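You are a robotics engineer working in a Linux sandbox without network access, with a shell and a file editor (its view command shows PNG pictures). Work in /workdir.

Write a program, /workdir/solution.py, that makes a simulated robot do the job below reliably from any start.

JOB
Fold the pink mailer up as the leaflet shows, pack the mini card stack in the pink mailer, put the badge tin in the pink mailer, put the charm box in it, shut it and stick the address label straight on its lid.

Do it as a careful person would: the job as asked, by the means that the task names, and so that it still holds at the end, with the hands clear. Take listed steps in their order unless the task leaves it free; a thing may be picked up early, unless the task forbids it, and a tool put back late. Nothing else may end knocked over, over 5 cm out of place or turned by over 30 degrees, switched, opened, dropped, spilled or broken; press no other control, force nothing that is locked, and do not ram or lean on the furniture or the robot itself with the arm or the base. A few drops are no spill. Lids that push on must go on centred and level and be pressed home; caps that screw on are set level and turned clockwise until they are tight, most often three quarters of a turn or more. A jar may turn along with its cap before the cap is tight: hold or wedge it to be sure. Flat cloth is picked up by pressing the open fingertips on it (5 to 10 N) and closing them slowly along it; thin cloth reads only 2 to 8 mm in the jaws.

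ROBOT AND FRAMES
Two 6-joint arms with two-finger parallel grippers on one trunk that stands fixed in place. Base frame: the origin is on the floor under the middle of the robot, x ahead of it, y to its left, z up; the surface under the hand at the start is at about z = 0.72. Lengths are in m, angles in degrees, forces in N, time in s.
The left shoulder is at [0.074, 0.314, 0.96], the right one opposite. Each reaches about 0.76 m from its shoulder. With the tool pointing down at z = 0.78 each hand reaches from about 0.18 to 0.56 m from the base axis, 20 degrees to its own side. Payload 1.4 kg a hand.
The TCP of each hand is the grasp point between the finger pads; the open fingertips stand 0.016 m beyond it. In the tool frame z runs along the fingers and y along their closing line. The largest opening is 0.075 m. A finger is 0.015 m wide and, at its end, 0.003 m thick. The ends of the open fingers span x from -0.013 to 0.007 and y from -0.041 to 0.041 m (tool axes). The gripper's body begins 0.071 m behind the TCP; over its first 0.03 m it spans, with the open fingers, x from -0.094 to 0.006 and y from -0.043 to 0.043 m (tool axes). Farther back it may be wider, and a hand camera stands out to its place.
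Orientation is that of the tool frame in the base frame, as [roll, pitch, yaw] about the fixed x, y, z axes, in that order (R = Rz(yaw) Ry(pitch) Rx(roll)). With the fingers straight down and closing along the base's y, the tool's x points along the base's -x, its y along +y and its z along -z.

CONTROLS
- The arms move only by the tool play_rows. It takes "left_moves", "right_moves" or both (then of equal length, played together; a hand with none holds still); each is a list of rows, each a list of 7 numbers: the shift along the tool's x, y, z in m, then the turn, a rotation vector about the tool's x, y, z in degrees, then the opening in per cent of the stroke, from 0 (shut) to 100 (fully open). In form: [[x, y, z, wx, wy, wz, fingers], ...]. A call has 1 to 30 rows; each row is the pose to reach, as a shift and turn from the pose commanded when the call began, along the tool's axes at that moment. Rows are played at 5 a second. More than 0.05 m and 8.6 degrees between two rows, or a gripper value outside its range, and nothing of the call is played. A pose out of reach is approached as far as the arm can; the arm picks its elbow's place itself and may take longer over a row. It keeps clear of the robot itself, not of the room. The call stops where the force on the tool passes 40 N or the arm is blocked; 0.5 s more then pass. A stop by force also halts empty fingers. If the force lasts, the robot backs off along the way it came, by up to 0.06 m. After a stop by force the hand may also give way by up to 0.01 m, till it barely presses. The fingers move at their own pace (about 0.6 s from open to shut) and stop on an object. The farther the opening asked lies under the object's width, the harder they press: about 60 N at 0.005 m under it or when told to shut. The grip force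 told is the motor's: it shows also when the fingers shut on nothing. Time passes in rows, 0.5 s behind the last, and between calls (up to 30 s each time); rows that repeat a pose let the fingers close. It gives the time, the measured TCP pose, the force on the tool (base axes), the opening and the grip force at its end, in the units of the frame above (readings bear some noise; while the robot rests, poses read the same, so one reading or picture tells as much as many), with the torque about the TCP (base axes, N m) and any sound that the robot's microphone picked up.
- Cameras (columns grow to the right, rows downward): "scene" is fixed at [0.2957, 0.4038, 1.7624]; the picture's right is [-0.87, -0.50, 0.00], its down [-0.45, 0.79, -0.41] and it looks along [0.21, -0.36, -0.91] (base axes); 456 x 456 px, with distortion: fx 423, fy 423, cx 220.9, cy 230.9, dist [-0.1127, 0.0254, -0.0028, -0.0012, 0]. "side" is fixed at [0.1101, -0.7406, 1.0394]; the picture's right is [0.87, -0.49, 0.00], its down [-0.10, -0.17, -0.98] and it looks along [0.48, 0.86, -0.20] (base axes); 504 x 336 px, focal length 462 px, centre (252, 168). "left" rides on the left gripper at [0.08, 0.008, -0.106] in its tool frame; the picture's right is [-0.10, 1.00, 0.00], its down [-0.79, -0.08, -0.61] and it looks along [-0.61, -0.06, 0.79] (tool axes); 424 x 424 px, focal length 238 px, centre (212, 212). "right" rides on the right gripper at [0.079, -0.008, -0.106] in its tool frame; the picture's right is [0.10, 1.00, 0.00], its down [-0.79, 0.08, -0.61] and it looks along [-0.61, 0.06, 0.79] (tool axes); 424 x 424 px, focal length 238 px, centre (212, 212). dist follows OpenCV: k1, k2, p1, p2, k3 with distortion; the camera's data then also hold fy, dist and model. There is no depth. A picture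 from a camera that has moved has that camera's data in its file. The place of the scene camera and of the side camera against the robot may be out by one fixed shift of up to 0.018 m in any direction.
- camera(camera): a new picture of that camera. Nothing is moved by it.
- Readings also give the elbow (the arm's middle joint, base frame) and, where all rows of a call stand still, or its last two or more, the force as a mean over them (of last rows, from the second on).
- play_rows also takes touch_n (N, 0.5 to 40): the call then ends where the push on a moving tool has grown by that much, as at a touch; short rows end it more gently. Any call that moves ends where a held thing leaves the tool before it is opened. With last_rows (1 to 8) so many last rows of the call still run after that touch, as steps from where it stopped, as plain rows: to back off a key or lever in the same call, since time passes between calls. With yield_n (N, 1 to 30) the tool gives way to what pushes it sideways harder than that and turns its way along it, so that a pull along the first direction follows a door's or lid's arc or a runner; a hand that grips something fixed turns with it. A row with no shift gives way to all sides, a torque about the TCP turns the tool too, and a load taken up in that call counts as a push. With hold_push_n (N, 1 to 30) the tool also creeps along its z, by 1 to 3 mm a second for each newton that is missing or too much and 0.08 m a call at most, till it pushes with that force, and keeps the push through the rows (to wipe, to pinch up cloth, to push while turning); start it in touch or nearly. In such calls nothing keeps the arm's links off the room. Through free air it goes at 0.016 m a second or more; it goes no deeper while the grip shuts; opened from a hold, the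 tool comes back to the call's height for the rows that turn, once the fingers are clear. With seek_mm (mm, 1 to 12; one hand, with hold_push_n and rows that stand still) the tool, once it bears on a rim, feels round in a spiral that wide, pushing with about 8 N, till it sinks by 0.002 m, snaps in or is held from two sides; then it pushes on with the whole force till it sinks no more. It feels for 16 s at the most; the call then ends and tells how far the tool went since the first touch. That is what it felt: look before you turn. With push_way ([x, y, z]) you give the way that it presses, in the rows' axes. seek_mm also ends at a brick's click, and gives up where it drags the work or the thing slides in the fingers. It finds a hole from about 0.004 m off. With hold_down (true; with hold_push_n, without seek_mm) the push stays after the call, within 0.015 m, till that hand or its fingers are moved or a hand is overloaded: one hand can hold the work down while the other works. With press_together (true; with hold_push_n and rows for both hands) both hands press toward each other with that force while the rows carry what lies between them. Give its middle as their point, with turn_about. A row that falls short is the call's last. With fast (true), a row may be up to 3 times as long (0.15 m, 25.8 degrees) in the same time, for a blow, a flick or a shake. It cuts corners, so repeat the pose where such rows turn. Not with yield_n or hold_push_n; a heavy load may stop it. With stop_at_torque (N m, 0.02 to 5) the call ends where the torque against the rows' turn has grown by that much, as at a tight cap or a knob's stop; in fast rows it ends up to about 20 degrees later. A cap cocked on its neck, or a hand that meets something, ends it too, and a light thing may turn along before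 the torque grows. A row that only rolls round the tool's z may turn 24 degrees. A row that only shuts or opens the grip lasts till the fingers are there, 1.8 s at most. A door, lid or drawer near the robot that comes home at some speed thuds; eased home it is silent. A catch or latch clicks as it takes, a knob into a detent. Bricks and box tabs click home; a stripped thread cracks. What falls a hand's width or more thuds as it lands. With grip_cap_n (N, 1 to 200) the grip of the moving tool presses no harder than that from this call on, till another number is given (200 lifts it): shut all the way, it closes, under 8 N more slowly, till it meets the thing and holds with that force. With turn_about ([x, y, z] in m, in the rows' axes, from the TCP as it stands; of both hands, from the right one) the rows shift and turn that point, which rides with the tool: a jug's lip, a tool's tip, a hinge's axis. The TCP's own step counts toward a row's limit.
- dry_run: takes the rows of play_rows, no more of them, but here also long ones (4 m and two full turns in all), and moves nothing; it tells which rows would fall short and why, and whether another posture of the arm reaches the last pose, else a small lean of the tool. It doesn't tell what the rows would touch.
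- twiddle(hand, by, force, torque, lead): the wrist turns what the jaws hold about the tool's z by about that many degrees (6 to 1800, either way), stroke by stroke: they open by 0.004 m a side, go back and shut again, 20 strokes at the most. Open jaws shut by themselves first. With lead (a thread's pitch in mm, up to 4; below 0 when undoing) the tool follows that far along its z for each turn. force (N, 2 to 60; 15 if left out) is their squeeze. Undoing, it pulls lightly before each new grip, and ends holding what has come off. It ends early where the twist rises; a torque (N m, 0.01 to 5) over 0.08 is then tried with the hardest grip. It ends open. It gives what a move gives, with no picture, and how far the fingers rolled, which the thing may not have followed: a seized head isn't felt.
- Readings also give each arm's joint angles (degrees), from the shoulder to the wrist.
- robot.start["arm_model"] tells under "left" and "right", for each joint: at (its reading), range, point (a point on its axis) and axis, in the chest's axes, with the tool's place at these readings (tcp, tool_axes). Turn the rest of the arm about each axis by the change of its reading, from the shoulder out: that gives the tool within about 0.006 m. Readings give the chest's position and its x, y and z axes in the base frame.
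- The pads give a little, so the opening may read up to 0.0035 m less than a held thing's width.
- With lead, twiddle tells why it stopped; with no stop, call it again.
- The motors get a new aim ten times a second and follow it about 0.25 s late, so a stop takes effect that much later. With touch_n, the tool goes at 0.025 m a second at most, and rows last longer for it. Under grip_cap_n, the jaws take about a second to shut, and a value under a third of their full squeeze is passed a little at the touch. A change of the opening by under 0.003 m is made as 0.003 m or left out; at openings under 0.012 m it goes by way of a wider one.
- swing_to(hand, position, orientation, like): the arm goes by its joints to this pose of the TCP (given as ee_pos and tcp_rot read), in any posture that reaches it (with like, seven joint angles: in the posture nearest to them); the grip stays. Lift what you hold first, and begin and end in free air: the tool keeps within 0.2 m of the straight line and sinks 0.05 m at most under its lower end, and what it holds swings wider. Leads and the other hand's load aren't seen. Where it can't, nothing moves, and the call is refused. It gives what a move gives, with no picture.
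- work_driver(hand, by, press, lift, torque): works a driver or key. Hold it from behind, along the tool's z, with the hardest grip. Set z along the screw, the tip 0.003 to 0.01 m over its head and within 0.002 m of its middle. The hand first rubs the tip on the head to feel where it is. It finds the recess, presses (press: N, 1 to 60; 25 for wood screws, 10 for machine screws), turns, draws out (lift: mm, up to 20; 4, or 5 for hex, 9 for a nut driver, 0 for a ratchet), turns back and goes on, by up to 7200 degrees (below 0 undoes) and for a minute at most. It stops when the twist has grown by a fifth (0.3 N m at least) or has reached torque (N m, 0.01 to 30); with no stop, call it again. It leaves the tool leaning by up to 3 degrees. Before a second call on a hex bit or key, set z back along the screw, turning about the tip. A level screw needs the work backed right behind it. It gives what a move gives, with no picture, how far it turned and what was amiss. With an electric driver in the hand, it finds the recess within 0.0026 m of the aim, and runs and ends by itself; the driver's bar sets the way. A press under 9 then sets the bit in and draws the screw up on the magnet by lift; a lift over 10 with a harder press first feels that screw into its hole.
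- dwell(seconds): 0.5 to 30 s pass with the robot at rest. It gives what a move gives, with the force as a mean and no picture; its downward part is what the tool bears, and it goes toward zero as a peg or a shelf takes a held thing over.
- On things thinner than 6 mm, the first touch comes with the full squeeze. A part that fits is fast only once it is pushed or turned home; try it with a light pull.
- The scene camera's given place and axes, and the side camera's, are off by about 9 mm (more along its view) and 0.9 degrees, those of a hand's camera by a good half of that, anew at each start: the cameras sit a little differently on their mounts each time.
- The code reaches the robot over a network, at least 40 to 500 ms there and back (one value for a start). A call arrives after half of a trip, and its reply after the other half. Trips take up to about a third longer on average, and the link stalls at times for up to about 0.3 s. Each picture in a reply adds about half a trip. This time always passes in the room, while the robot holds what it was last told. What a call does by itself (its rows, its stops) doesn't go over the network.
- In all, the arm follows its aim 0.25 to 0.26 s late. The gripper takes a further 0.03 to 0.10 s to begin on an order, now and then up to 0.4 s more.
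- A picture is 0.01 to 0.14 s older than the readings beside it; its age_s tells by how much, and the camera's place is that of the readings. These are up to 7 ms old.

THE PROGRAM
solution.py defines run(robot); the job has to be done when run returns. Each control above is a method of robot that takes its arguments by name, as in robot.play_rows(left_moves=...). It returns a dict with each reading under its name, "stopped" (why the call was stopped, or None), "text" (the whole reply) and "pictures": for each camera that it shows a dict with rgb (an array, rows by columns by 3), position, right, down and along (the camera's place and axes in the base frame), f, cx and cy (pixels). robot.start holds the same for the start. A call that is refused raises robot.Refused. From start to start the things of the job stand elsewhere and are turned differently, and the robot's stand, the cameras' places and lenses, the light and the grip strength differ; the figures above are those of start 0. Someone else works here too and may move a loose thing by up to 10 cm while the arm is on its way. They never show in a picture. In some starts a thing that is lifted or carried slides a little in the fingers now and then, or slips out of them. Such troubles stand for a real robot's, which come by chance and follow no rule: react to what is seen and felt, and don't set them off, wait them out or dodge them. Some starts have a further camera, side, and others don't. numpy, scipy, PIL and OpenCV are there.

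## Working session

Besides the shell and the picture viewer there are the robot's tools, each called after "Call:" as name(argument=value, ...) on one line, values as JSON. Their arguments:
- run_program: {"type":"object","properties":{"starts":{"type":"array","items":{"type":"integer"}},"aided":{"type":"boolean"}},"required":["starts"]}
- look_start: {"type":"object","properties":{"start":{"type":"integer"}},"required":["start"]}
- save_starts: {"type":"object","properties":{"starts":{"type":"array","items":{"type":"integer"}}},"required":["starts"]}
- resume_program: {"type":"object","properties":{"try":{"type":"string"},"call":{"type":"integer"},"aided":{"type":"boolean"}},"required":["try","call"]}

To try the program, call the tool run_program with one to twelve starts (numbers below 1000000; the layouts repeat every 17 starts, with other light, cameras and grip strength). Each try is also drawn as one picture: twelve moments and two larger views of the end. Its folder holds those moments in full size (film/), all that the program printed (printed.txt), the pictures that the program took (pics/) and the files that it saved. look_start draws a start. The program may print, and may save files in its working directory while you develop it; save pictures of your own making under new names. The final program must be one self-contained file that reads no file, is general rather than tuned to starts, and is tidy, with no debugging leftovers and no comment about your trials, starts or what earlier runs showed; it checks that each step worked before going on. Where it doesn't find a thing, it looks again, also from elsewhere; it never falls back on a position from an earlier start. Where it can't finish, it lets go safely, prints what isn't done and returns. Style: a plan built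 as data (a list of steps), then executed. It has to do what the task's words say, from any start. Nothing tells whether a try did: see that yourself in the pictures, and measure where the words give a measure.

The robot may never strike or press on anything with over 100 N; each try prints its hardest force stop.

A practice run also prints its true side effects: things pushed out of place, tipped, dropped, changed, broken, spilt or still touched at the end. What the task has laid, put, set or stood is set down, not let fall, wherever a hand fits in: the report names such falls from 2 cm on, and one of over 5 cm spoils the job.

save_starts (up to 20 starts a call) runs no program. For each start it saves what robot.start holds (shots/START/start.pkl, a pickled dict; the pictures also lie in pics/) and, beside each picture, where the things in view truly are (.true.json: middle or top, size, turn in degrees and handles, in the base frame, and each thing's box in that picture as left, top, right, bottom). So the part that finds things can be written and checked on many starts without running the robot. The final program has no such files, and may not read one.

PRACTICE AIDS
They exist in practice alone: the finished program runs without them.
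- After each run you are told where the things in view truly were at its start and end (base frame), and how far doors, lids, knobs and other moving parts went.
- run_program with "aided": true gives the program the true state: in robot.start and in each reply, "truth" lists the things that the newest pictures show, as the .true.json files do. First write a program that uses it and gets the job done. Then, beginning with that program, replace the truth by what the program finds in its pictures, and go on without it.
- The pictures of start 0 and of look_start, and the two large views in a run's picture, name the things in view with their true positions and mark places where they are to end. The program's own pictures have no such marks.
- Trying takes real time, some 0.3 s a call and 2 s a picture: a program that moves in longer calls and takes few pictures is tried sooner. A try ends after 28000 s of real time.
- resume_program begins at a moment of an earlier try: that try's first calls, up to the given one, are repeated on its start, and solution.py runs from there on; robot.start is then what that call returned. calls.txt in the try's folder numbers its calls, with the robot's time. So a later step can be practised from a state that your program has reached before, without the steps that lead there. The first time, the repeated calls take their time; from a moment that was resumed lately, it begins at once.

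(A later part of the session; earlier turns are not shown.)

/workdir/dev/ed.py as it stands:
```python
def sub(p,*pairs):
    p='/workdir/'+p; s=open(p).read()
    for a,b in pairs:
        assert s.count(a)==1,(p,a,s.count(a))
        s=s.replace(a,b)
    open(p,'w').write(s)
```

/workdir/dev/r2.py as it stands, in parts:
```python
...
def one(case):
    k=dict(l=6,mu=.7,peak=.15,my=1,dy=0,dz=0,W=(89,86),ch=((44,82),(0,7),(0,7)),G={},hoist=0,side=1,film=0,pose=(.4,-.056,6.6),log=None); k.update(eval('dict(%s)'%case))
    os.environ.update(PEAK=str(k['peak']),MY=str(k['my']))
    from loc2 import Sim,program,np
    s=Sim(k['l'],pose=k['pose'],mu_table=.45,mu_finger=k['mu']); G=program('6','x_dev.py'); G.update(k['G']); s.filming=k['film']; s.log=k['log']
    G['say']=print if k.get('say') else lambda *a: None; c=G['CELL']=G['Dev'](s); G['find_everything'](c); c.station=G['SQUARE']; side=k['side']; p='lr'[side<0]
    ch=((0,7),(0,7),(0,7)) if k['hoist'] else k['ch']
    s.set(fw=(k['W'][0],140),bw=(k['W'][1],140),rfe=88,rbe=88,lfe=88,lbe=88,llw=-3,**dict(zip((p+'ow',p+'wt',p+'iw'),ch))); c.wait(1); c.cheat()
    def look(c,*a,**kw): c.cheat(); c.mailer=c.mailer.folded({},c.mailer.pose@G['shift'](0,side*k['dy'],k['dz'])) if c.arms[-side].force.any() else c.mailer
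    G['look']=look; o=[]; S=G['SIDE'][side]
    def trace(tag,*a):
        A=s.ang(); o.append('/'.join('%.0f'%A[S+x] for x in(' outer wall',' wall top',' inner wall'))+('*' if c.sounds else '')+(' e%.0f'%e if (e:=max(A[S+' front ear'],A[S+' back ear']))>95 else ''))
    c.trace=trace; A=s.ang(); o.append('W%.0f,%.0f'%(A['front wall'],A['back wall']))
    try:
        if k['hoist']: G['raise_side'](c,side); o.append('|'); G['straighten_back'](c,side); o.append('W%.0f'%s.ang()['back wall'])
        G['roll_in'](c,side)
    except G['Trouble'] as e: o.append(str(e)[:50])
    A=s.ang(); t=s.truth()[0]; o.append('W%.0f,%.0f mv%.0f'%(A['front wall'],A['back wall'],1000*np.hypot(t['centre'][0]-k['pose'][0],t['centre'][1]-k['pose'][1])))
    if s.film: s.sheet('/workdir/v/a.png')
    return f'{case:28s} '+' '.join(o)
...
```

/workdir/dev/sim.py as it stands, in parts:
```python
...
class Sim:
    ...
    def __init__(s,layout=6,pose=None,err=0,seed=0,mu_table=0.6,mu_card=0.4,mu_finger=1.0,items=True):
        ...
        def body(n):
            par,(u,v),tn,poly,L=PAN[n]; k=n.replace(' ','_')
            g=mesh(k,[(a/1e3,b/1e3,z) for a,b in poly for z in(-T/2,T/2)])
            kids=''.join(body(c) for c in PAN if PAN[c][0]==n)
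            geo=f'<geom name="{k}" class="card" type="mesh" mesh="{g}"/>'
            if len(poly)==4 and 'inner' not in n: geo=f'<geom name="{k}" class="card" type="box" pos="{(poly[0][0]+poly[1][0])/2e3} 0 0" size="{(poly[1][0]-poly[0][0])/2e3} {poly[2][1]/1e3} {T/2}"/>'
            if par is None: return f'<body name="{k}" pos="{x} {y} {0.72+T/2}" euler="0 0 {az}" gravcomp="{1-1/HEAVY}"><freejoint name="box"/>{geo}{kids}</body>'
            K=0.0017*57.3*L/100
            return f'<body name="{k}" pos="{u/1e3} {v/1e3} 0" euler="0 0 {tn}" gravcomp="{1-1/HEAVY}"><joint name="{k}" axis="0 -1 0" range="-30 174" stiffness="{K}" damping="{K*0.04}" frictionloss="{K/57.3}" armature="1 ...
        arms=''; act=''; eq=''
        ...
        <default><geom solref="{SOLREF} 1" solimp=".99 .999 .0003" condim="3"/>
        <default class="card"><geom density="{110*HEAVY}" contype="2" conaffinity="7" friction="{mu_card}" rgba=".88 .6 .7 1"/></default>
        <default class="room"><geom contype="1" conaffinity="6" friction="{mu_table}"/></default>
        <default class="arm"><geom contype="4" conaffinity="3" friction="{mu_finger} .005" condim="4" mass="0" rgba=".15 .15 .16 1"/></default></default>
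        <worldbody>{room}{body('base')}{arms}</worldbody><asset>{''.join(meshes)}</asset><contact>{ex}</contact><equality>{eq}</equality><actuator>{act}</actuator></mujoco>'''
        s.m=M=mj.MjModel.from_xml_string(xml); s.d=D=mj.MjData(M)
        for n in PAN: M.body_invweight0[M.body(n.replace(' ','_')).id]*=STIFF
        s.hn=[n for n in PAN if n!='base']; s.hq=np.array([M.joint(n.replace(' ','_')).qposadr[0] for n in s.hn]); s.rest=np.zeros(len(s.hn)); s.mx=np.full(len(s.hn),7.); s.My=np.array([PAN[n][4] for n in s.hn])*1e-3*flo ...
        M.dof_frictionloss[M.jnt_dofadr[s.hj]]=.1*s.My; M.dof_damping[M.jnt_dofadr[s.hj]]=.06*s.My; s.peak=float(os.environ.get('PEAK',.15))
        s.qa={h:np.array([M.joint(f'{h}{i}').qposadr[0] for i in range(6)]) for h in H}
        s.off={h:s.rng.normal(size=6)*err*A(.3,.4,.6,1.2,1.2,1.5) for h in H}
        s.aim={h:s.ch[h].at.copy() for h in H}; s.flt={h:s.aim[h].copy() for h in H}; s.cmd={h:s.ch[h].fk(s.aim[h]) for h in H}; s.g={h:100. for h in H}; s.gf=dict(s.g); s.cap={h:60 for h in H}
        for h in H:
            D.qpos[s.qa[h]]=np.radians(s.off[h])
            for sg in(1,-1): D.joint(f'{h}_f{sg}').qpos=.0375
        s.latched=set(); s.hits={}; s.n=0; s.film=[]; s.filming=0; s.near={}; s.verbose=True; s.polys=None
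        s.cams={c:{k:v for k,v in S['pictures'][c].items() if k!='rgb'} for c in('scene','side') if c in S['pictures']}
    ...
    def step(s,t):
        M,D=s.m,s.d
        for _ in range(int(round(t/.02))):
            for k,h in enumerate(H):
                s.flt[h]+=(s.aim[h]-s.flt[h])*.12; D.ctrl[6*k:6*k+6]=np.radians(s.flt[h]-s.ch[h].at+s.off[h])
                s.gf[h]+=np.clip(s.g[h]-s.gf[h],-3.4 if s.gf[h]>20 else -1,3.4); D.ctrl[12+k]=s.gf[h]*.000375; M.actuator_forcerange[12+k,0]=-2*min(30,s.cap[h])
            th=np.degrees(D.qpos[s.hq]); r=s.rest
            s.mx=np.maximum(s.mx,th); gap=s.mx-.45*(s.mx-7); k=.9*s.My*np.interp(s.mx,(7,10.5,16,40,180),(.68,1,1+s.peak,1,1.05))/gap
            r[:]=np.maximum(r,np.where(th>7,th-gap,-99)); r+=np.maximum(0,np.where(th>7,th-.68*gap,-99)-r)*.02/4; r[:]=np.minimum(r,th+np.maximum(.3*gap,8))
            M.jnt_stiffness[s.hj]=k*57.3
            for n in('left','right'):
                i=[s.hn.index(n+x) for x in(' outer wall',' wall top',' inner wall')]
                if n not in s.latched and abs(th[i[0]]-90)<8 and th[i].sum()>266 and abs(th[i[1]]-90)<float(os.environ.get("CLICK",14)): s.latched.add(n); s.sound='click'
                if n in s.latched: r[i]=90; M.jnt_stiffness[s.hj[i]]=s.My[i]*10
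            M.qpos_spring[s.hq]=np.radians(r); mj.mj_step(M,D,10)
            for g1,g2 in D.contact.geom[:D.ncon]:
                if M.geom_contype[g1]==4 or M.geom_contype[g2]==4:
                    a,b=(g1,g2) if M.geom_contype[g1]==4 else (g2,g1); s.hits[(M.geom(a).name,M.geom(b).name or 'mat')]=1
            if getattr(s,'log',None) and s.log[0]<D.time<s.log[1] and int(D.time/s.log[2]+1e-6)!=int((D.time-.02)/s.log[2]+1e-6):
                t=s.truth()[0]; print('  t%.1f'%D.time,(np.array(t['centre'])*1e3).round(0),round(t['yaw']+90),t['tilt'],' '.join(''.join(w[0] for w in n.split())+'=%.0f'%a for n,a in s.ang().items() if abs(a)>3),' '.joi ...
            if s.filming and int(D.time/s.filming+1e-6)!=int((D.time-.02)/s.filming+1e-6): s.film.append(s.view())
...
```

```bash
cd /workdir/dev; cp -r ../src src_054; cat ed.py; cat full.sh; cat loc2.py | head -60; cat ../src/g_pack.py ../src/h_label.py
```

```text
def sub(p,*pairs):
    p='/workdir/'+p; s=open(p).read()
    for a,b in pairs:
        assert s.count(a)==1,(p,a,s.count(a))
        s=s.replace(a,b)
    open(p,'w').write(s)
#!/bin/bash
# full.sh "G-dict" layouts... : whole flow on the mock, 2 at a time; logs in /tmp/full_N.txt
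cd /workdir; G=$1; shift
printf "%s\n" "$@" | xargs -P2 -I{} sh -c "timeout 270 python3 dev/loc2.py {} x_dev.py y1.py film=0 \"G=$G\" mu_table=.45 mu_finger=.7 > /tmp/full_{}.txt 2>&1"
for l in "$@"; do echo -n "$l: "; awk '/^>>/{s=$0; sub(/>> /,"",s)} /slide [0-9]/{n++} /TROUBLE/{t=$0; sub(/ *TROUBLE /,"",t); gsub(/the /,"",t); printf "[%s: %s] ", s, substr(t,1,40)} /SOUND/{printf "<%s> ", s} /Error/{print} / done /{t1=$2} /^near/{h=$0; sub(/.*hits/,"",h)} END{print "END",s,t1,"slides",n,h}' /tmp/full_$l.txt | tr -d "'"; done
"""python3 dev/loc2.py START file... [k=v]: run src on the mock; film -> v/a.png"""
import sys,os; sys.path.insert(0,os.path.dirname(__file__))
from sim import *
from mk2 import source
def program(start,*files):
    os.makedirs('/tmp/l_start%s'%start,exist_ok=True); os.chdir('/tmp/l_start%s'%start)
    G={'__name__':'sol'}; open('sol.py','w').write(source(files)); exec(compile(source(files),'/tmp/l_start%s/sol.py'%start,'exec'),G); G['say']=print; return G
def report(s): print('near',s.near,'hits',sorted(set((a[0]+a.split('_',1)[1],b) for a,b in s.hits if not(a.split('_')[1][0]=='f' and a[-1]=='0' and b.replace('_',' ') in list(PAN)+['table']))))
if __name__=='__main__':
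    kw={a.split('=')[0]:eval(a.split('=',1)[1]) for a in sys.argv if '=' in a}; film=kw.pop('film',1); eye=kw.pop('eye',None); win=kw.pop('win',None); over=kw.pop('G',{}); log=kw.pop('log',None)
    s=Sim(int(sys.argv[1])%17,**kw); G=program(sys.argv[1],*[a for a in sys.argv[2:] if '=' not in a]); G.update(over); s.filming=film; s.log=log
    if eye: s.eye=eye
    try: G['run'](s)
    finally:
        report(s)
        if s.film: s.sheet(HERE+'/../v/a.png',s.film[int(win[0]/film):int(win[1]/film)] if win else None)
# ---------------------------------------------------------------- packing

SLACK = 7.0


def carrying(cell, side, *legs):
    """Work of several legs, with free travel between them, in which a hand keeps the same grip on a thing."""
    legs = [[stage._replace(other=ALONE) for stage in leg] for leg in legs]
    cost = sum(cell.rate_alike(side, leg)[1] for leg in legs)
    if not np.isfinite(cost).any():
        raise Trouble(f"no clear way for the {SIDE[side]} hand")
    return Work(cost.min(), side, [[pick(stage, cost.argmin()) for stage in leg] for leg in legs], None, cell.mailer)


def in_mailer(cell, point):
    return (np.abs(apply(inv(cell.mailer.pose), point)[:2]) < (HALF_DEPTH, WING_HINGE)).all()


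def pile(cell):
    """The pose of an item set on what lies in the middle of the mailer already, in the mailer's frame."""
    tops = [pose[2, 3] + MAT_TOP + ITEM_HEIGHT for pose in cell.packed.values() if np.linalg.norm(pose[:2, 3]) < 60]
    return flat_pose(7, 0, 90, max(tops + [CARD]) - MAT_TOP)


def fetching(cell, name, lengthwise):
    """Stages that take an item by two sides, and stages that set it on the pile in the mailer, leaning away from the lid."""
    width, disc = THINGS[name].size[0 if lengthwise else 1], not THINGS[name].ranges[2]
    yaw, nod, cant, fin = grid(range(90 * lengthwise, 360, 30 if disc else 180), range(0, 64, 7), range(-12, 13, 3), (90, -90))
    opening, cost = min(width + 20, OPEN), ((nod - 14) / 14) ** 2 + (cant / 2.5) ** 2 + 8 * lengthwise
    take = skimming(turn(0, cant) @ attitude(0, 0, nod), (MAT_TOP + 3) * UP, 0, opening)
    take = cell.places[name] @ turn(2, yaw) @ shift(z=-0.4 * np.abs(cant)) @ take
    lay = skimming(turn(1, -7) @ attitude(fin, fin, np.minimum(nod, 42)), (MAT_TOP + 5) * UP, 0, width)
    lay = cell.mailer.pose @ shift(*pile(cell)[:3, 3]) @ lay
    over = shift(z=WALL_HEIGHT + 22 - MAT_TOP - pile(cell)[2, 3] + np.maximum(nod - 42, 0)) @ shift(*-6 * cell.mailer.pose[:3, 0]) @ lay
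    yielding = cell.mailer.folded({"front wall": 84, "lid": min(cell.mailer.angles["lid"], 0) - 5, "tuck flap": min(cell.mailer.angles["tuck flap"], 0) - 10})
    return ([Stage(shift(z=height) @ take @ shift(z=-back), opening, cell.mailer, (name, "mat"), cost)
             for height, back in ((15, 40), (0, 0), (12, 0), (30, 55))],
            [Stage(poses, width + SLACK, yielding, ("front wall", "back wall", "lid", "base"))
             for poses in (shift(*-25 * cell.mailer.pose[:3, 0] + 10 * UP) @ over, over, lay)])


def plan_packing(cell, side, name):
    length, width = THINGS[name].size[:2]
    work = easiest(lambda lengthwise: carrying(cell, side, *fetching(cell, name, lengthwise)), (False, True)[:1 + (width < length < OPEN - 10)])
    if work is None:
        raise Trouble(f"the {SIDE[side]} hand cannot get at the {name}")
    return work


def spot(cell, side, name):
    """Find a thing anew: with a hand's camera or, failing that, with the scene camera and the arms out of the way."""
    picture = photograph(cell, side)
    pose = locate(picture, THINGS[name], cell.places[name], (120, 120, THINGS[name].ranges[2]))
    cell.found(picture, name, pose)
    if pose is not None:
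        return note_place(cell, name, pose)
    seek(cell, [name])


def approach(cell, side, name):
    """Bring a hand over an item, going by its own camera; gives the stages that take it and those that lay it down."""
    for _ in range(4):
        expected, (take, lay) = cell.places[name], plan_packing(cell, side, name).stages
        cell.travel(side, take[0].poses, take[0].opening)
        spot(cell, side, name)
        if remoteness(expected, cell.places[name]) < 25:
            if not np.allclose(cell.arms[side].target, take[0].poses, atol=3):
                cell.travel(side, take[0].poses, take[0].opening)
            return [stage._replace(poses=cell.places[name] @ inv(expected) @ stage.poses) for stage in take], lay
    raise Trouble(f"the {name} does not stay where it was seen")


def pack(cell, name):
    side = arranged(cell, lambda side: plan_packing(cell, side, name), (LEFT, RIGHT)).side
    cell.park(-side)
    take, lay = approach(cell, side, name)
    arm, planned = cell.arms[side], lay[0].mailer

    def check_grip():
        if abs(arm.width + SLACK - lay[0].opening) > 6:
            raise Trouble(f"the {name} is not in the fingers")

    rows = cell.track(side, [Way(shift(z=8) @ take[1].poses @ shift(z=-16))], 10)
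    cell.play({side: rows + cell.track(side, ways_of(take[1:2]), 4, rows)})
    cell.trace("at", side, SIDE[side])
    cell.move(side, Way(None, 0), rest=6, grip_cap_n=18)
    cell.trace("grip", side, SIDE[side])
    check_grip()
    cell.move(side, *[Way(stage.poses) for stage in take[2:]], pace=12)
    cell.blocks.pop(name)
    cell.carried = side, take
    arm.burden = np.r_[FINGERTIP - (0, 0, 6), THINGS[name].size[0] / 2]
    cell.travel(side, lay[0].poses, pace=9)
    check_grip()
    look(cell, side)
    lay = following(cell, lay, planned)
    rows = cell.track(side, [Way(lay[1].poses), Way(shift(z=12) @ lay[2].poses)], 8)
    cell.play({side: rows + cell.track(side, [Way(lay[2].poses)], 4, rows)})
    cell.trace("down", side, SIDE[side])
    check_grip()
    cell.move(side, Way(None, lay[0].opening), rest=2, grip_cap_n=200)
    arm.burden, cell.carried = EMPTY, None
    cell.follow(side, lay[1::-1], pace=10)
    cell.move(side, Way(None, OPEN))
    picture = photograph(cell, side)
    pose = locate(picture, THINGS[name], cell.mailer.pose @ pile(cell), (50, 70, THINGS[name].ranges[2]))
    cell.found(picture, name, pose)
    if pose is None or not in_mailer(cell, pose[:3, 3]):
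        raise Trouble(f"the {name} is not seen in the mailer")
    cell.packed[name] = inv(cell.mailer.pose) @ pose


def find_item(cell, name):
    """Find an item after a mishap: it may lie in the mailer already."""
    pose = locate(photograph(cell), THINGS[name], cell.mailer.pose @ pile(cell), (40, 70, THINGS[name].ranges[2]))
    if pose is not None and in_mailer(cell, pose[:3, 3]):
        cell.packed[name] = inv(cell.mailer.pose) @ pose
        cell.blocks.pop(name, None)
    else:
        seek(cell, [name])


# ---------------------------------------------------------------- shutting

def gripping_lid(mailer, side):
    """A stage in which the fingers reach down over the tuck flap and grip the lid."""
    along, tilt, flip = grid(side * vec(0, 25, 50), range(-24, 25, 8), (1, -1))
    return Stage(gripping(mailer.frames()["lid"], LID_DEPTH - 9, along, tilt, flip), 40, mailer, ("lid", "tuck flap"),
                 (tilt / 16) ** 2 + (along / 25) ** 2, FREE, ALONE)


def follow_braced(cell, side, stages, pace, backed=None):
    """Follow stages while the other hand, which grips the work or stands behind it, pushes back as hard."""
    arm, other = cell.arms[side], cell.arms[-side]
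    rows = cell.track(side, ways_of(stages), pace)
    levers = apply(arm.true_links(np.array([joints for joints, _, _ in rows]))[-1], FINGERTIP) - apply(other.target, FINGERTIP)
    back = cell.mailer.pose[:3, 0]
    cell.play({side: rows, -side: [(other.aim, other.grip, wrench(-force[:3], lever) if backed is None else wrench(-back * max(force[:3] @ back, 0)))
                                   for (_, _, force), lever in zip(rows, levers)]})


def fold_wing(cell, side, top=172, seconds=10):
    wing = f"{SIDE[side]} lid wing"
    work = begin(cell, arranged(cell, lambda side: plan_work(cell, side, turning_in(cell.mailer, side, wing, (38, -side * 52), top), 2,
                                                             gripping_lid(cell.mailer, -side)), [side]))
    cell.follow(side, work[:2], pace=9)
    cell.trace("in", side, SIDE[side])
    follow_braced(cell, side, work[2:] + [work[-1]._replace(force=1.3 * work[-1].force)], 9)
    back, rest = eased(cell, work, wing, seconds)
    cell.trace("held", side, "scene")
    follow_braced(cell, side, back, 12)
    cell.mailer = cell.mailer.folded({wing: rest})
    lift_off(cell, side)
    lift_off(cell, -side, 40, 85)
    review(cell, side, span(wing, 0, 120))


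def creasing(mailer, side, top):
    """Stages in which the fingers grip the tuck flap from its side and turn it down, leaning the lid back."""
    flap = "tuck flap"
    out, tilt, flip = grid((24, 34), range(20, 111, 10), (1, -1))

    def stage(angle, opening=0.0):
        state = mailer.folded({flap: angle, "lid": mailer.angles["lid"] - 22 * angle / top})
        return Stage(gripping(state.frames()[flap], out, side * 58, side * tilt, flip), opening, state, (flap, f"{SIDE[side]} lid wing"),
                     ((tilt - 60) / 40) ** 2)

    around = stage(mailer.angles[flap], 34)
    return [around._replace(poses=around.poses @ shift(z=-55)), around] + [stage(angle) for angle in np.linspace(mailer.angles[flap], top, 9)]


def crease_tuck(cell, top=110, seconds=6):
    planned = arranged(cell, lambda side: plan_work(cell, side, creasing(cell.mailer, side, top), 10, gripping_front(cell.mailer, side, 6)), (RIGHT, LEFT))
    side, work = planned.side, begin(cell, planned)
    cell.follow(side, work[:2], pace=7)
    cell.trace("at", side, SIDE[side])
    cell.move(side, Way(None, 0), rest=1, grip_cap_n=200)
    cell.follow(side, work[2:], pace=9)
    cell.trace("turn", side, "scene")
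    back, rest = eased(cell, work[2:], "tuck flap", seconds)
    cell.follow(side, back[:-1], pace=12)
    cell.mailer = cell.mailer.folded({"tuck flap": rest})
    lift_off(cell, side, 34)
    lift_off(cell, -side, 34)
    review(cell, side, span("lid", -20, 20), span("tuck flap", 0, 90))


def shutting(mailer, side):
    """Stages that pinch the tuck flap toward the lid, swing both down until the flap is behind the front wall, and press the lid home."""
    flap, nods = "tuck flap", range(-45, 46, 5)
    ajar, bent, along = mailer.angles["lid"], mailer.angles[flap], side * 10

    def pinch(lid, tuck, out, slack, wall=90):
        lid, tuck = max(lid, ajar), max(tuck, bent)
        state, lean = mailer.folded({"back wall": wall, "lid": lid, flap: tuck}), np.clip(lid - 22, 0, 34)
        frames, point = state.frames(), state.point(flap, out, along, -CARD / 2)
        width = (apply(inv(frames["lid"]), point)[2] + CARD / 2) / cos(lid - lean)
        stage = straddling(state, point, 180, -lean, min(width + slack, OPEN), (flap, "lid", "front wall"), nods)
        across = resistance(flap, tuck, bent) / out
        moment = resistance("lid", lid, ajar) - across * (out + LID_DEPTH * cos(tuck))
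        if slack < 0:
            drive = frames["lid"][:3, 2] * moment / (LID_DEPTH + out * cos(tuck) - width * sin(lid - lean))
        else:
            drive = frames[flap][:3, 0] * moment / LID_DEPTH / sin(tuck)
        return stage._replace(force=wrench(across * frames[flap][:3, 2] + drive))

    def press(lid, tuck, lean, opening, force):
        state = mailer.folded({"back wall": 90, "lid": lid, flap: tuck})
        stage = straddling(state, state.point("lid", LID_DEPTH - 36, along, -CARD / 2), 180, -lean, opening, (flap, "lid", "front wall"), nods, -1)
        return stage._replace(force=wrench(force * state.frames()["lid"][:3, 2]))

    stages = [pinch(*values) for values in ((ajar, bent, 28, OPEN, mailer.angles["back wall"]), (ajar + 4, bent + 12, 32, OPEN), (ajar + 7, 86, 34, OPEN),
                                            (ajar + 11, 108, 35, OPEN), (16, 114, 37, 6), (28, 116, 37, -2), (40, 116, 37, -5), (50, 116, 37, -5),
                                            (58, 116, 37, -5), (66, 112, 37, -4))]
    stages += [press(*values) for values in ((74, 100, 26, 45, 2), (80, 95, 16, 56, 2.5), (86, 92, 8, 70, 3), (91, 90, 5, OPEN, 4), (92, 90, 5, OPEN, 8))]
    clear = shift(*-14 * mailer.frames()[flap][:3, 2]) @ stages[0].poses
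    return [Stage(shift(z=height) @ clear, OPEN, mailer, (flap,)) for height in (40, 0)] + stages


def backing(mailer, side):
    """A stage in which the shut fingers stand behind the middle of the back wall."""
    return pushing(mailer, side, "back wall", (46, side * 8), mailer.angles["back wall"])._replace(other=ALONE)


LID_IN_DOUBT = [{"lid": 90, "tuck flap": 90}] + [{"lid": lid, "tuck flap": tuck} for lid in range(-8, 90, 4) for tuck in range(40, 111, 20)]


def shut_lid(cell):
    planned = arranged(cell, lambda side: plan_work(cell, side, shutting(cell.mailer, side), 16, backing(cell.mailer, -side)), (RIGHT, LEFT))
    side, work = planned.side, begin(cell, planned)
    for a, b in ((0, 3), (3, 5), (5, 7), (7, 9), (9, 11), (11, 14), (14, 17)):
        follow_braced(cell, side, work[a:b], 7, vec(1, 1, 0))
        cell.trace("shut", side, "scene")
        cell.trace("back", -side)
    cell.wait(2)
    cell.mailer = work[-1].mailer
    lift_off(cell, -side)
    lift_off(cell, side)
    review(cell, side, LID_IN_DOUBT)
# ---------------------------------------------------------------- labelling

LABEL = "address label"
LABEL_GRIP = shift(14 - LABEL_LENGTH / 2)
BARE_LABEL = Thing([Face(("white", "paper"), *rim(oblong(LABEL_LENGTH, LABEL_WIDTH), 0))], (0, 0, 0), 0, None)


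def examine(cell, side, name, distance=200):
    """Bring a hand's camera over a thing and find its place there."""
    for _ in range(3):
        expected, centre = cell.places[name], apply(cell.places[name], vec(0, 0, THINGS[name].size[2]))
        cell.travel(side, overlooking(cell, side, centre, (distance, distance + 40)), OPEN)
        spot(cell, side, name)
        if remoteness(expected, cell.places[name]) < 45:
            return
    raise Trouble(f"the {name} does not stay where it was seen")


def label_place(mailer):
    """Where the leaflet shows the label on the lid."""
    return mailer.frames()["lid"] @ shift(HALF_DEPTH, -19, -CARD / 2) @ turn(1, 180)


def labelling(cell):
    """Stages that take the label by the end that stands out from the feeder and draw it off, and stages that lay it on the lid."""
    yaw, pitch, fin = grid(range(-40, 41, 10), range(25, 56, 5), (90, -90))
    grips = LABEL_GRIP @ turn(2, yaw) @ attitude(fin, 0, 90 - pitch) @ shift(*-FINGERTIP)
    cost, label = (yaw / 8) ** 2 + ((pitch - 30) / 8) ** 2, cell.places[LABEL] @ shift(z=FEEDER_TOP)
    lid = label_place(cell.mailer)
    return ([Stage(label @ motion @ grips @ shift(z=-back), opening, cell.mailer, touches, cost)
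             for motion, back, opening, touches in ((shift(z=5), 45, 36, ()), (shift(), 0, 36, (LABEL,)), (shift(), 0, 0, (LABEL,)),
                                                    (shift(-10, 0, 12), 0, 0, (LABEL,)), (shift(-15, 0, 70), 0, 0, ()))],
            [Stage(lid @ motion @ grips, opening, cell.mailer, ("lid",))
             for motion, opening in ((shift(-3, 0, 75), 0), (shift(-3, 0, 4), 0), (shift(-3, 0, 7), 8), (shift(-20, 0, 7), 8), (shift(-24, 0, 45), 8))])


def dabbing(mailer, spots, force):
    """A stage in which the shut fingers press on the label at one of some spots, given in its frame."""
    attitudes = flat_pose(0, 0, heading_of(mailer.pose), 0) @ ATTITUDES[-ATTITUDES[:, 2, 2] > cos(50)]
    down = np.concatenate([skimming(attitudes, apply(label_place(mailer), vec(*spot, 0))) for spot in spots])
    return Stage(down, 0, mailer, ("lid",), 8 * (1 + down[:, 2, 2]), wrench(-force * UP), ALONE)


def plan_labelling(cell, side):
    work = carrying(cell, side, *labelling(cell))
    pin = holding(cell, -side, dabbing(cell.mailer, [(24, 0)], 4), work.stages[1])
    return work._replace(effort=work.effort + cell.effort, pin=pin)


def lay_label(cell):
    side = arranged(cell, lambda side: plan_labelling(cell, side), (RIGHT, LEFT)).side
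    arm = cell.arms[side]
    cell.park(-side)
    examine(cell, side, LABEL)
    work = plan_labelling(cell, side)
    take, lay = work.stages
    cell.travel(side, take[0].poses, take[0].opening)
    cell.follow(side, take[1:2], pace=6)
    cell.move(side, Way(None, 0), rest=3, grip_cap_n=10)
    cell.follow(side, take[3:4], pace=3)
    cell.follow(side, take[4:], pace=8)
    cell.trace("peeled", side, "scene")
    cell.carried = side, [take[0], take[1], take[3], take[4]]
    gripped = inv(take[2].poses) @ cell.places[LABEL] @ shift(z=FEEDER_TOP) @ LABEL_GRIP
    pitch = np.degrees(np.arcsin(abs(gripped[2, 2])))
    nominal = gripped @ turn(1, pitch + 4) @ inv(LABEL_GRIP)
    arm.burden = np.r_[nominal[:3, 3], 44]
    cell.travel(side, lay[0].poses, pace=8)
    arm.burden = EMPTY
    cell.travel(-side, standoff(cell.mailer, work.pin), 0)
    picture = look(cell, -side)
    *lay, pin = following(cell, lay + [work.pin], work.mailer)
    if not cell.mock:
        held = locate(picture, BARE_LABEL, arm.pose @ nominal, (25, 25, 30))
        say("   label in hand", picture.rating, held is not None and six_of(inv(arm.pose @ nominal) @ held))
        if held is None:
            raise Trouble("the label is not in the fingers")
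        lay = [stage._replace(poses=stage.poses @ nominal @ inv(held) @ arm.pose) for stage in lay]
    cell.move(side, Way(shift(z=50) @ lay[1].poses), pace=8)
    cell.follow(side, lay[1:2], pace=4)
    cell.trace("laid", side, SIDE[-side])
    rows = cell.track(-side, [Way(shift(z=8) @ pin.poses)], 12)
    cell.play({-side: rows + cell.track(-side, [Way(pin.poses), Way(None, None, pin.force)], 4, rows)})
    cell.trace("pinned", -side, SIDE[-side])
    cell.carried = None
    cell.follow(side, lay[2:3], rest=2, grip_cap_n=200)
    cell.follow(side, lay[3:], pace=5)
    cell.trace("let go", side, SIDE[-side])
    lift_off(cell, -side)


def dabbing_all(mailer):
    dabs = [dabbing(mailer, [spot], 4) for spot in ((0, 0), (-28, 0), (-28, 18), (28, 18), (28, -18), (-28, -18))]
    return [dabs[0]._replace(poses=shift(z=50) @ dabs[0].poses, force=FREE)] + [
        dab._replace(poses=shift(z=height) @ dab.poses, force=share * dab.force) for dab in dabs for height, share in ((14, 0), (4, 0), (0, 1), (14, 0))]


def press_label(cell):
    planned = arranged(cell, lambda side: plan_work(cell, side, dabbing_all(cell.mailer), 24), (LEFT, RIGHT))
    side, work = planned.side, begin(cell, planned)
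    cell.follow(side, work, pace=6)
    lift_off(cell, side)
    for hand in SIDE:
        cell.park(hand)
    picture = look(cell)
    if not cell.mock:
        pose = locate(picture, BARE_LABEL, label_place(cell.mailer), (30, 30, 30))
        say("   label on lid", picture.rating, pose is not None and six_of(inv(label_place(cell.mailer)) @ pose))
        if pose is None:
            raise Trouble("the label is not seen on the lid")
```

```bash
cd /workdir/dev
python3 - <<'E'
from ed import sub
sub('dev/sim.py',
("""            if par is None: return""","""            if 'inner' in n: geo+=f'<geom name="{k}_tab" class="card" type="box" pos=".0622 0 0" size=".0018 .0095 {T/2}"/>'
            if par is None: geo=''.join(f'<geom name="base{i or ""}" class="card" type="box" pos="{(a+b)/2e3} {(c+d)/2e3} 0" size="{abs(b-a)/2e3} {abs(d-c)/2e3} {T/2}"/>' for i,(a,b,c,d) in enumerate([(-51.5,51.5,-79.2,79.2)]+[(a,b,g*c,g*d) for g in(1,-1) for a,b,c,d in((-51.5,-11,79.2,88.2),(11,51.5,79.2,88.2),(-11,11,84,88.2))]))
            if par is None: return"""),
('range="-30 174"','range="-30 {99 if "top" in n else 174}" solreflimit=".004 1" solimplimit=".99 .999 .001"'),
("abs(th[i[1]]-90)<float(os.environ.get(\"CLICK\",14))","abs(th[i[1]]-90)<float(os.environ.get(\"CLICK\",4))"),
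("os.environ.get('PEAK',.15)","os.environ.get('PEAK',0)"))
sub('dev/r2.py',("mu=.7,peak=.15,","mu=.7,mc=.5,peak=0,"),("mu_finger=k['mu'])","mu_finger=k['mu'],mu_card=k['mc'])"),("ch=((44,82),(0,7),(0,7))","ch=((42,80),(0,7),(0,7))"))
E
timeout 250 python3 r2.py "mu=.7" "mu=1" "mu=.5,mc=.4" "mu=.7,mc=.7"
```

```text
mu=.7                        W88,86 39/-0/-0 89/4/4 90/14/10 90/33/11 90/52/12 90/66/31 90/70/51 89/73/72 89/77/87 90/72/103 90/73/108 90/75/105 90/68/112 90/68/113 88/64/98 W85,80 mv0
mu=1                         W88,86 39/-0/-0 89/4/4 90/14/10 90/33/11 90/52/12 90/66/28 90/70/50 90/72/68 89/75/88 90/74/98 90/71/104 90/72/108 90/77/104 90/76/104 89/74/105 W85,79 mv1
mu=.5,mc=.4                  W88,86 39/-0/-0 89/4/4 90/13/10 90/33/10 90/53/12 90/68/28 90/72/51 88/79/70 89/80/86 90/70/108 90/71/109 90/71/110 90/65/115 90/64/116 89/61/101 W85,80 mv0
mu=.7,mc=.7                  W88,86 39/-0/-0 89/4/4 90/14/10 90/33/11 90/52/12 90/62/35 90/67/55 90/70/76 89/72/93 90/70/106 90/71/110 90/71/109 90/73/108 90/73/108 89/68/102 W85,79 mv1
```

```bash
cd /workdir/dev; timeout 250 python3 r2.py "mu=.7,log=(16,30,.5)" | sed -E 's/\[[^]]*\]//; s/(rfe|rbe|lbe|lfe)=[0-9]+ //g; s/table:base[0-9]*=[0-9]+//g; s/rf-?1_0:fw=[0-9]+//g; s/ +/ /g' | cut -c1-200 | head -40
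```

```text
mu=.7,log=(16,30,.5) W88,86 39/-0/-0 89/4/4 90/14/10 90/33/11 90/52/12 90/66/31 90/70/51 89/73/72 89/77/87 90/72/103 90/73/108 90/75/105 90/68/112 90/68/113 88/64/98 W85,80 mv0
 t16.0 7 0.0 fw=88 bw=82 low=40 llw=-3 table:row=2 fw:rf1_0=26 fw:rf1_1=4 fw:rf-1_0=23 fw:rf-1_1=7
 t16.5 7 0.0 fw=88 bw=82 low=39 llw=-3 table:row=2 fw:rf1_0=25 fw:rf1_1=5 fw:rf-1_0=23 fw:rf-1_1=7
 t17.0 7 0.0 fw=88 bw=82 low=39 llw=-3 table:row=2 fw:rf1_0=26 fw:rf1_1=4 fw:rf-1_0=23 fw:rf-1_1=7
 t17.5 7 0.0 fw=88 bw=82 low=39 llw=-3 table:row=2 fw:rf1_0=26 fw:rf1_1=4 fw:rf-1_0=23 fw:rf-1_1=7
 t18.0 7 0.0 fw=88 bw=82 low=39 llw=-3 table:row=2 fw:rf1_0=26 fw:rf1_1=4 fw:rf-1_0=23 fw:rf-1_1=7
 t18.5 7 0.0 fw=88 bw=82 low=39 llw=-3 table:row=2 fw:rf1_0=26 fw:rf1_1=4 fw:rf-1_0=23 fw:rf-1_1=7
 t19.0 7 0.0 fw=88 bw=81 low=39 llw=-3 table:row=2 fw:rf1_0=26 fw:rf1_1=4 fw:rf-1_0=23 fw:rf-1_1=7
 t19.5 7 0.0 fw=88 bw=81 low=39 llw=-3 table:row=2 fw:rf1_0=26 fw:rf1_1=4 fw:rf-1_0=23 fw:rf-1_1=7
 t20.0 7 0.0 fw=88 bw=81 low=45 llw=-3 table:row=2 fw:rf1_0=26 fw:rf1_1=4 fw:rf-1_0=22 fw:rf-1_1=7
 t20.5 7 0.0 fw=88 bw=81 low=52 llw=-3 table:row=2 fw:rf1_0=27 fw:rf1_1=3 fw:rf-1_0=23 fw:rf-1_1=7
 t21.0 7 0.0 fw=88 bw=81 low=59 llw=-3 table:row=2 fw:rf1_0=27 fw:rf1_1=3 fw:rf-1_0=23 fw:rf-1_1=7
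 t21.5 7 0.0 fw=88 bw=81 low=67 llw=-3 table:row=2 fw:rf1_0=19 fw:rf1_1=11 fw:rf-1_0=18 fw:rf-1_1=11
 t22.0 7 0.0 fw=88 bw=81 low=77 lwt=4 llw=-3 table:row=2 fw:rf1_0=26 fw:rf1_1=4 fw:rf-1_0=23 fw:rf-1_1=7 liw:lf-1_0=2
 t22.5 7 0.0 fw=88 bw=81 low=88 lwt=4 liw=4 llw=-3 table:row=2 fw:rf1_0=26 fw:rf1_1=4 fw:rf-1_0=23 fw:rf-1_1=7 liw:lf-1_0=1
 t23.0 7 0.0 fw=88 bw=81 low=89 lwt=4 liw=4 llw=-3 table:row=2 fw:rf1_0=26 fw:rf1_1=4 fw:rf-1_0=23 fw:rf-1_1=7 liw:lf-1_0=1
 t23.5 7 0.0 fw=88 bw=81 low=90 lwt=10 liw=9 llw=-3 table:row=2 fw:rf1_0=26 fw:rf1_1=4 fw:rf-1_0=23 fw:rf-1_1=7 low:liw:lf-1_0=2
 t24.0 7 0.0 fw=88 bw=81 low=90 lwt=14 liw=10 llw=-3 table:row=2 fw:rf1_0=26 fw:rf1_1=5 fw:rf-1_0=24 fw:rf-1_1=6 low:liw:lf-1_0=2
 t24.5 7 0.0 fw=88 bw=81 low=90 lwt=17 liw=10 llw=-3 table:row=2 fw:rf1_0=25 fw:rf1_1=5 fw:rf-1_0=23 fw:rf-1_1=7 low:liw:lf-1_0=2
 t25.0 7 0.0 fw=88 bw=81 low=90 lwt=30 liw=10 llw=-3 table:row=2 fw:rf1_0=25 fw:rf1_1=5 fw:rf-1_0=24 fw:rf-1_1=6 liw:lf-1_0=2
 t25.5 7 0.0 fw=88 bw=81 low=90 lwt=33 liw=11 llw=-3 table:row=2 fw:rf1_0=25 fw:rf1_1=5 fw:rf-1_0=23 fw:rf-1_1=6 liw:lf-1_0=2
 t26.0 7 0.0 fw=88 bw=81 low=90 lwt=37 liw=11 llw=-3 table:row=2 fw:rf1_0=25 fw:rf1_1=5 fw:rf-1_0=23 fw:rf-1_1=6 liw:lf-1_0=2
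 t26.5 7 0.0 fw=88 bw=81 low=90 lwt=48 liw=12 llw=-3 table:row=2 fw:rf1_0=26 fw:rf1_1=4 fw:rf-1_0=24 fw:rf-1_1=6 lwt:liw:lf-1_0=3
 t27.0 7 0.0 fw=88 bw=81 low=90 lwt=52 liw=12 llw=-3 table:row=2 fw:rf1_0=25 fw:rf1_1=5 fw:rf-1_0=23 fw:rf-1_1=7 liw:lf-1_0=2
 t27.5 7 0.0 fw=88 bw=81 low=90 lwt=60 liw=13 llw=-3 table:row=2 fw:rf1_0=26 fw:rf1_1=5 fw:rf-1_0=24 fw:rf-1_1=6 low:lwt:low:lf1_0=6 liw:lf-1_0=4
 t28.0 7 0.0 fw=88 bw=81 low=90 lwt=66 liw=29 llw=-3 table:row=2 fw:rf1_0=25 fw:rf1_1=5 fw:rf-1_0=24 fw:rf-1_1=6 low:lwt:liw:lf-1_0=4
 t28.5 7 0.0 fw=88 bw=81 low=90 lwt=66 liw=31 llw=-3 table:row=2 fw:rf1_0=25 fw:rf1_1=5 fw:rf-1_0=24 fw:rf-1_1=6 low:lwt:liw:lf-1_0=4
 t29.0 7 0.0 fw=88 bw=81 low=90 lwt=69 liw=43 llw=-3 table:row=2 fw:rf1_0=19 fw:rf1_1=11 fw:rf-1_0=19 fw:rf-1_1=10 low:lwt:low:lf1_0=3 liw:lf-1_0=4
 t29.5 7 0.0 fw=88 bw=81 low=90 lwt=70 liw=51 llw=-3 table:row=2 fw:rf1_0=24 fw:rf1_1=6 fw:rf-1_0=24 fw:rf-1_1=6 low:lwt:low:lf1_0=2 liw:lf-1_0=4
 t30.0 7 0.0 fw=88 bw=81 low=90 lwt=71 liw=64 llw=-3 table:row=2 fw:rf1_0=25 fw:rf1_1=6 fw:rf-1_0=24 fw:rf-1_1=6 lwt:low:lf1_0=4 liw:lf-1_0=4
```

```bash
cd /workdir/dev; sed -i 's/W=(89,86)/W=(89,92)/' r2.py; timeout 250 python3 r2.py "mu=.7" "mu=1" "mu=.5,mc=.4" "mu=.7,mc=.7"
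```

```text
mu=.7                        W88,92 39/-0/-0 89/4/4 90/14/10 90/33/11 90/52/12 90/80/12 90/99/17 90/99/41 90/99/61 90/99/61 90/99/61 89/99/61 89/92/89* 90/90/90* W86,86 mv1
mu=1                         W88,92 39/-0/-0 89/4/4 90/14/10 90/33/11 90/52/12 90/75/13 90/99/17 90/99/38 90/99/60 90/99/61 90/99/61 90/99/61 90/99/61 89/99/61 89/98/60 W85,85 mv1
mu=.5,mc=.4                  W88,92 39/-0/-0 89/4/4 90/13/10 90/33/11 90/53/11 90/83/12 90/99/18 90/99/45 90/99/61 89/97/64 89/96/66 89/96/66 89/91/90* 89/90/90* W86,86 mv0
mu=.7,mc=.7                  W88,92 39/-0/-0 89/4/4 90/14/10 90/33/11 90/52/12 90/80/12 90/99/17 90/99/41 90/99/60 90/99/60 90/99/60 90/99/61 89/87/79 89/78/91 89/71/105 W90,86 mv0
```

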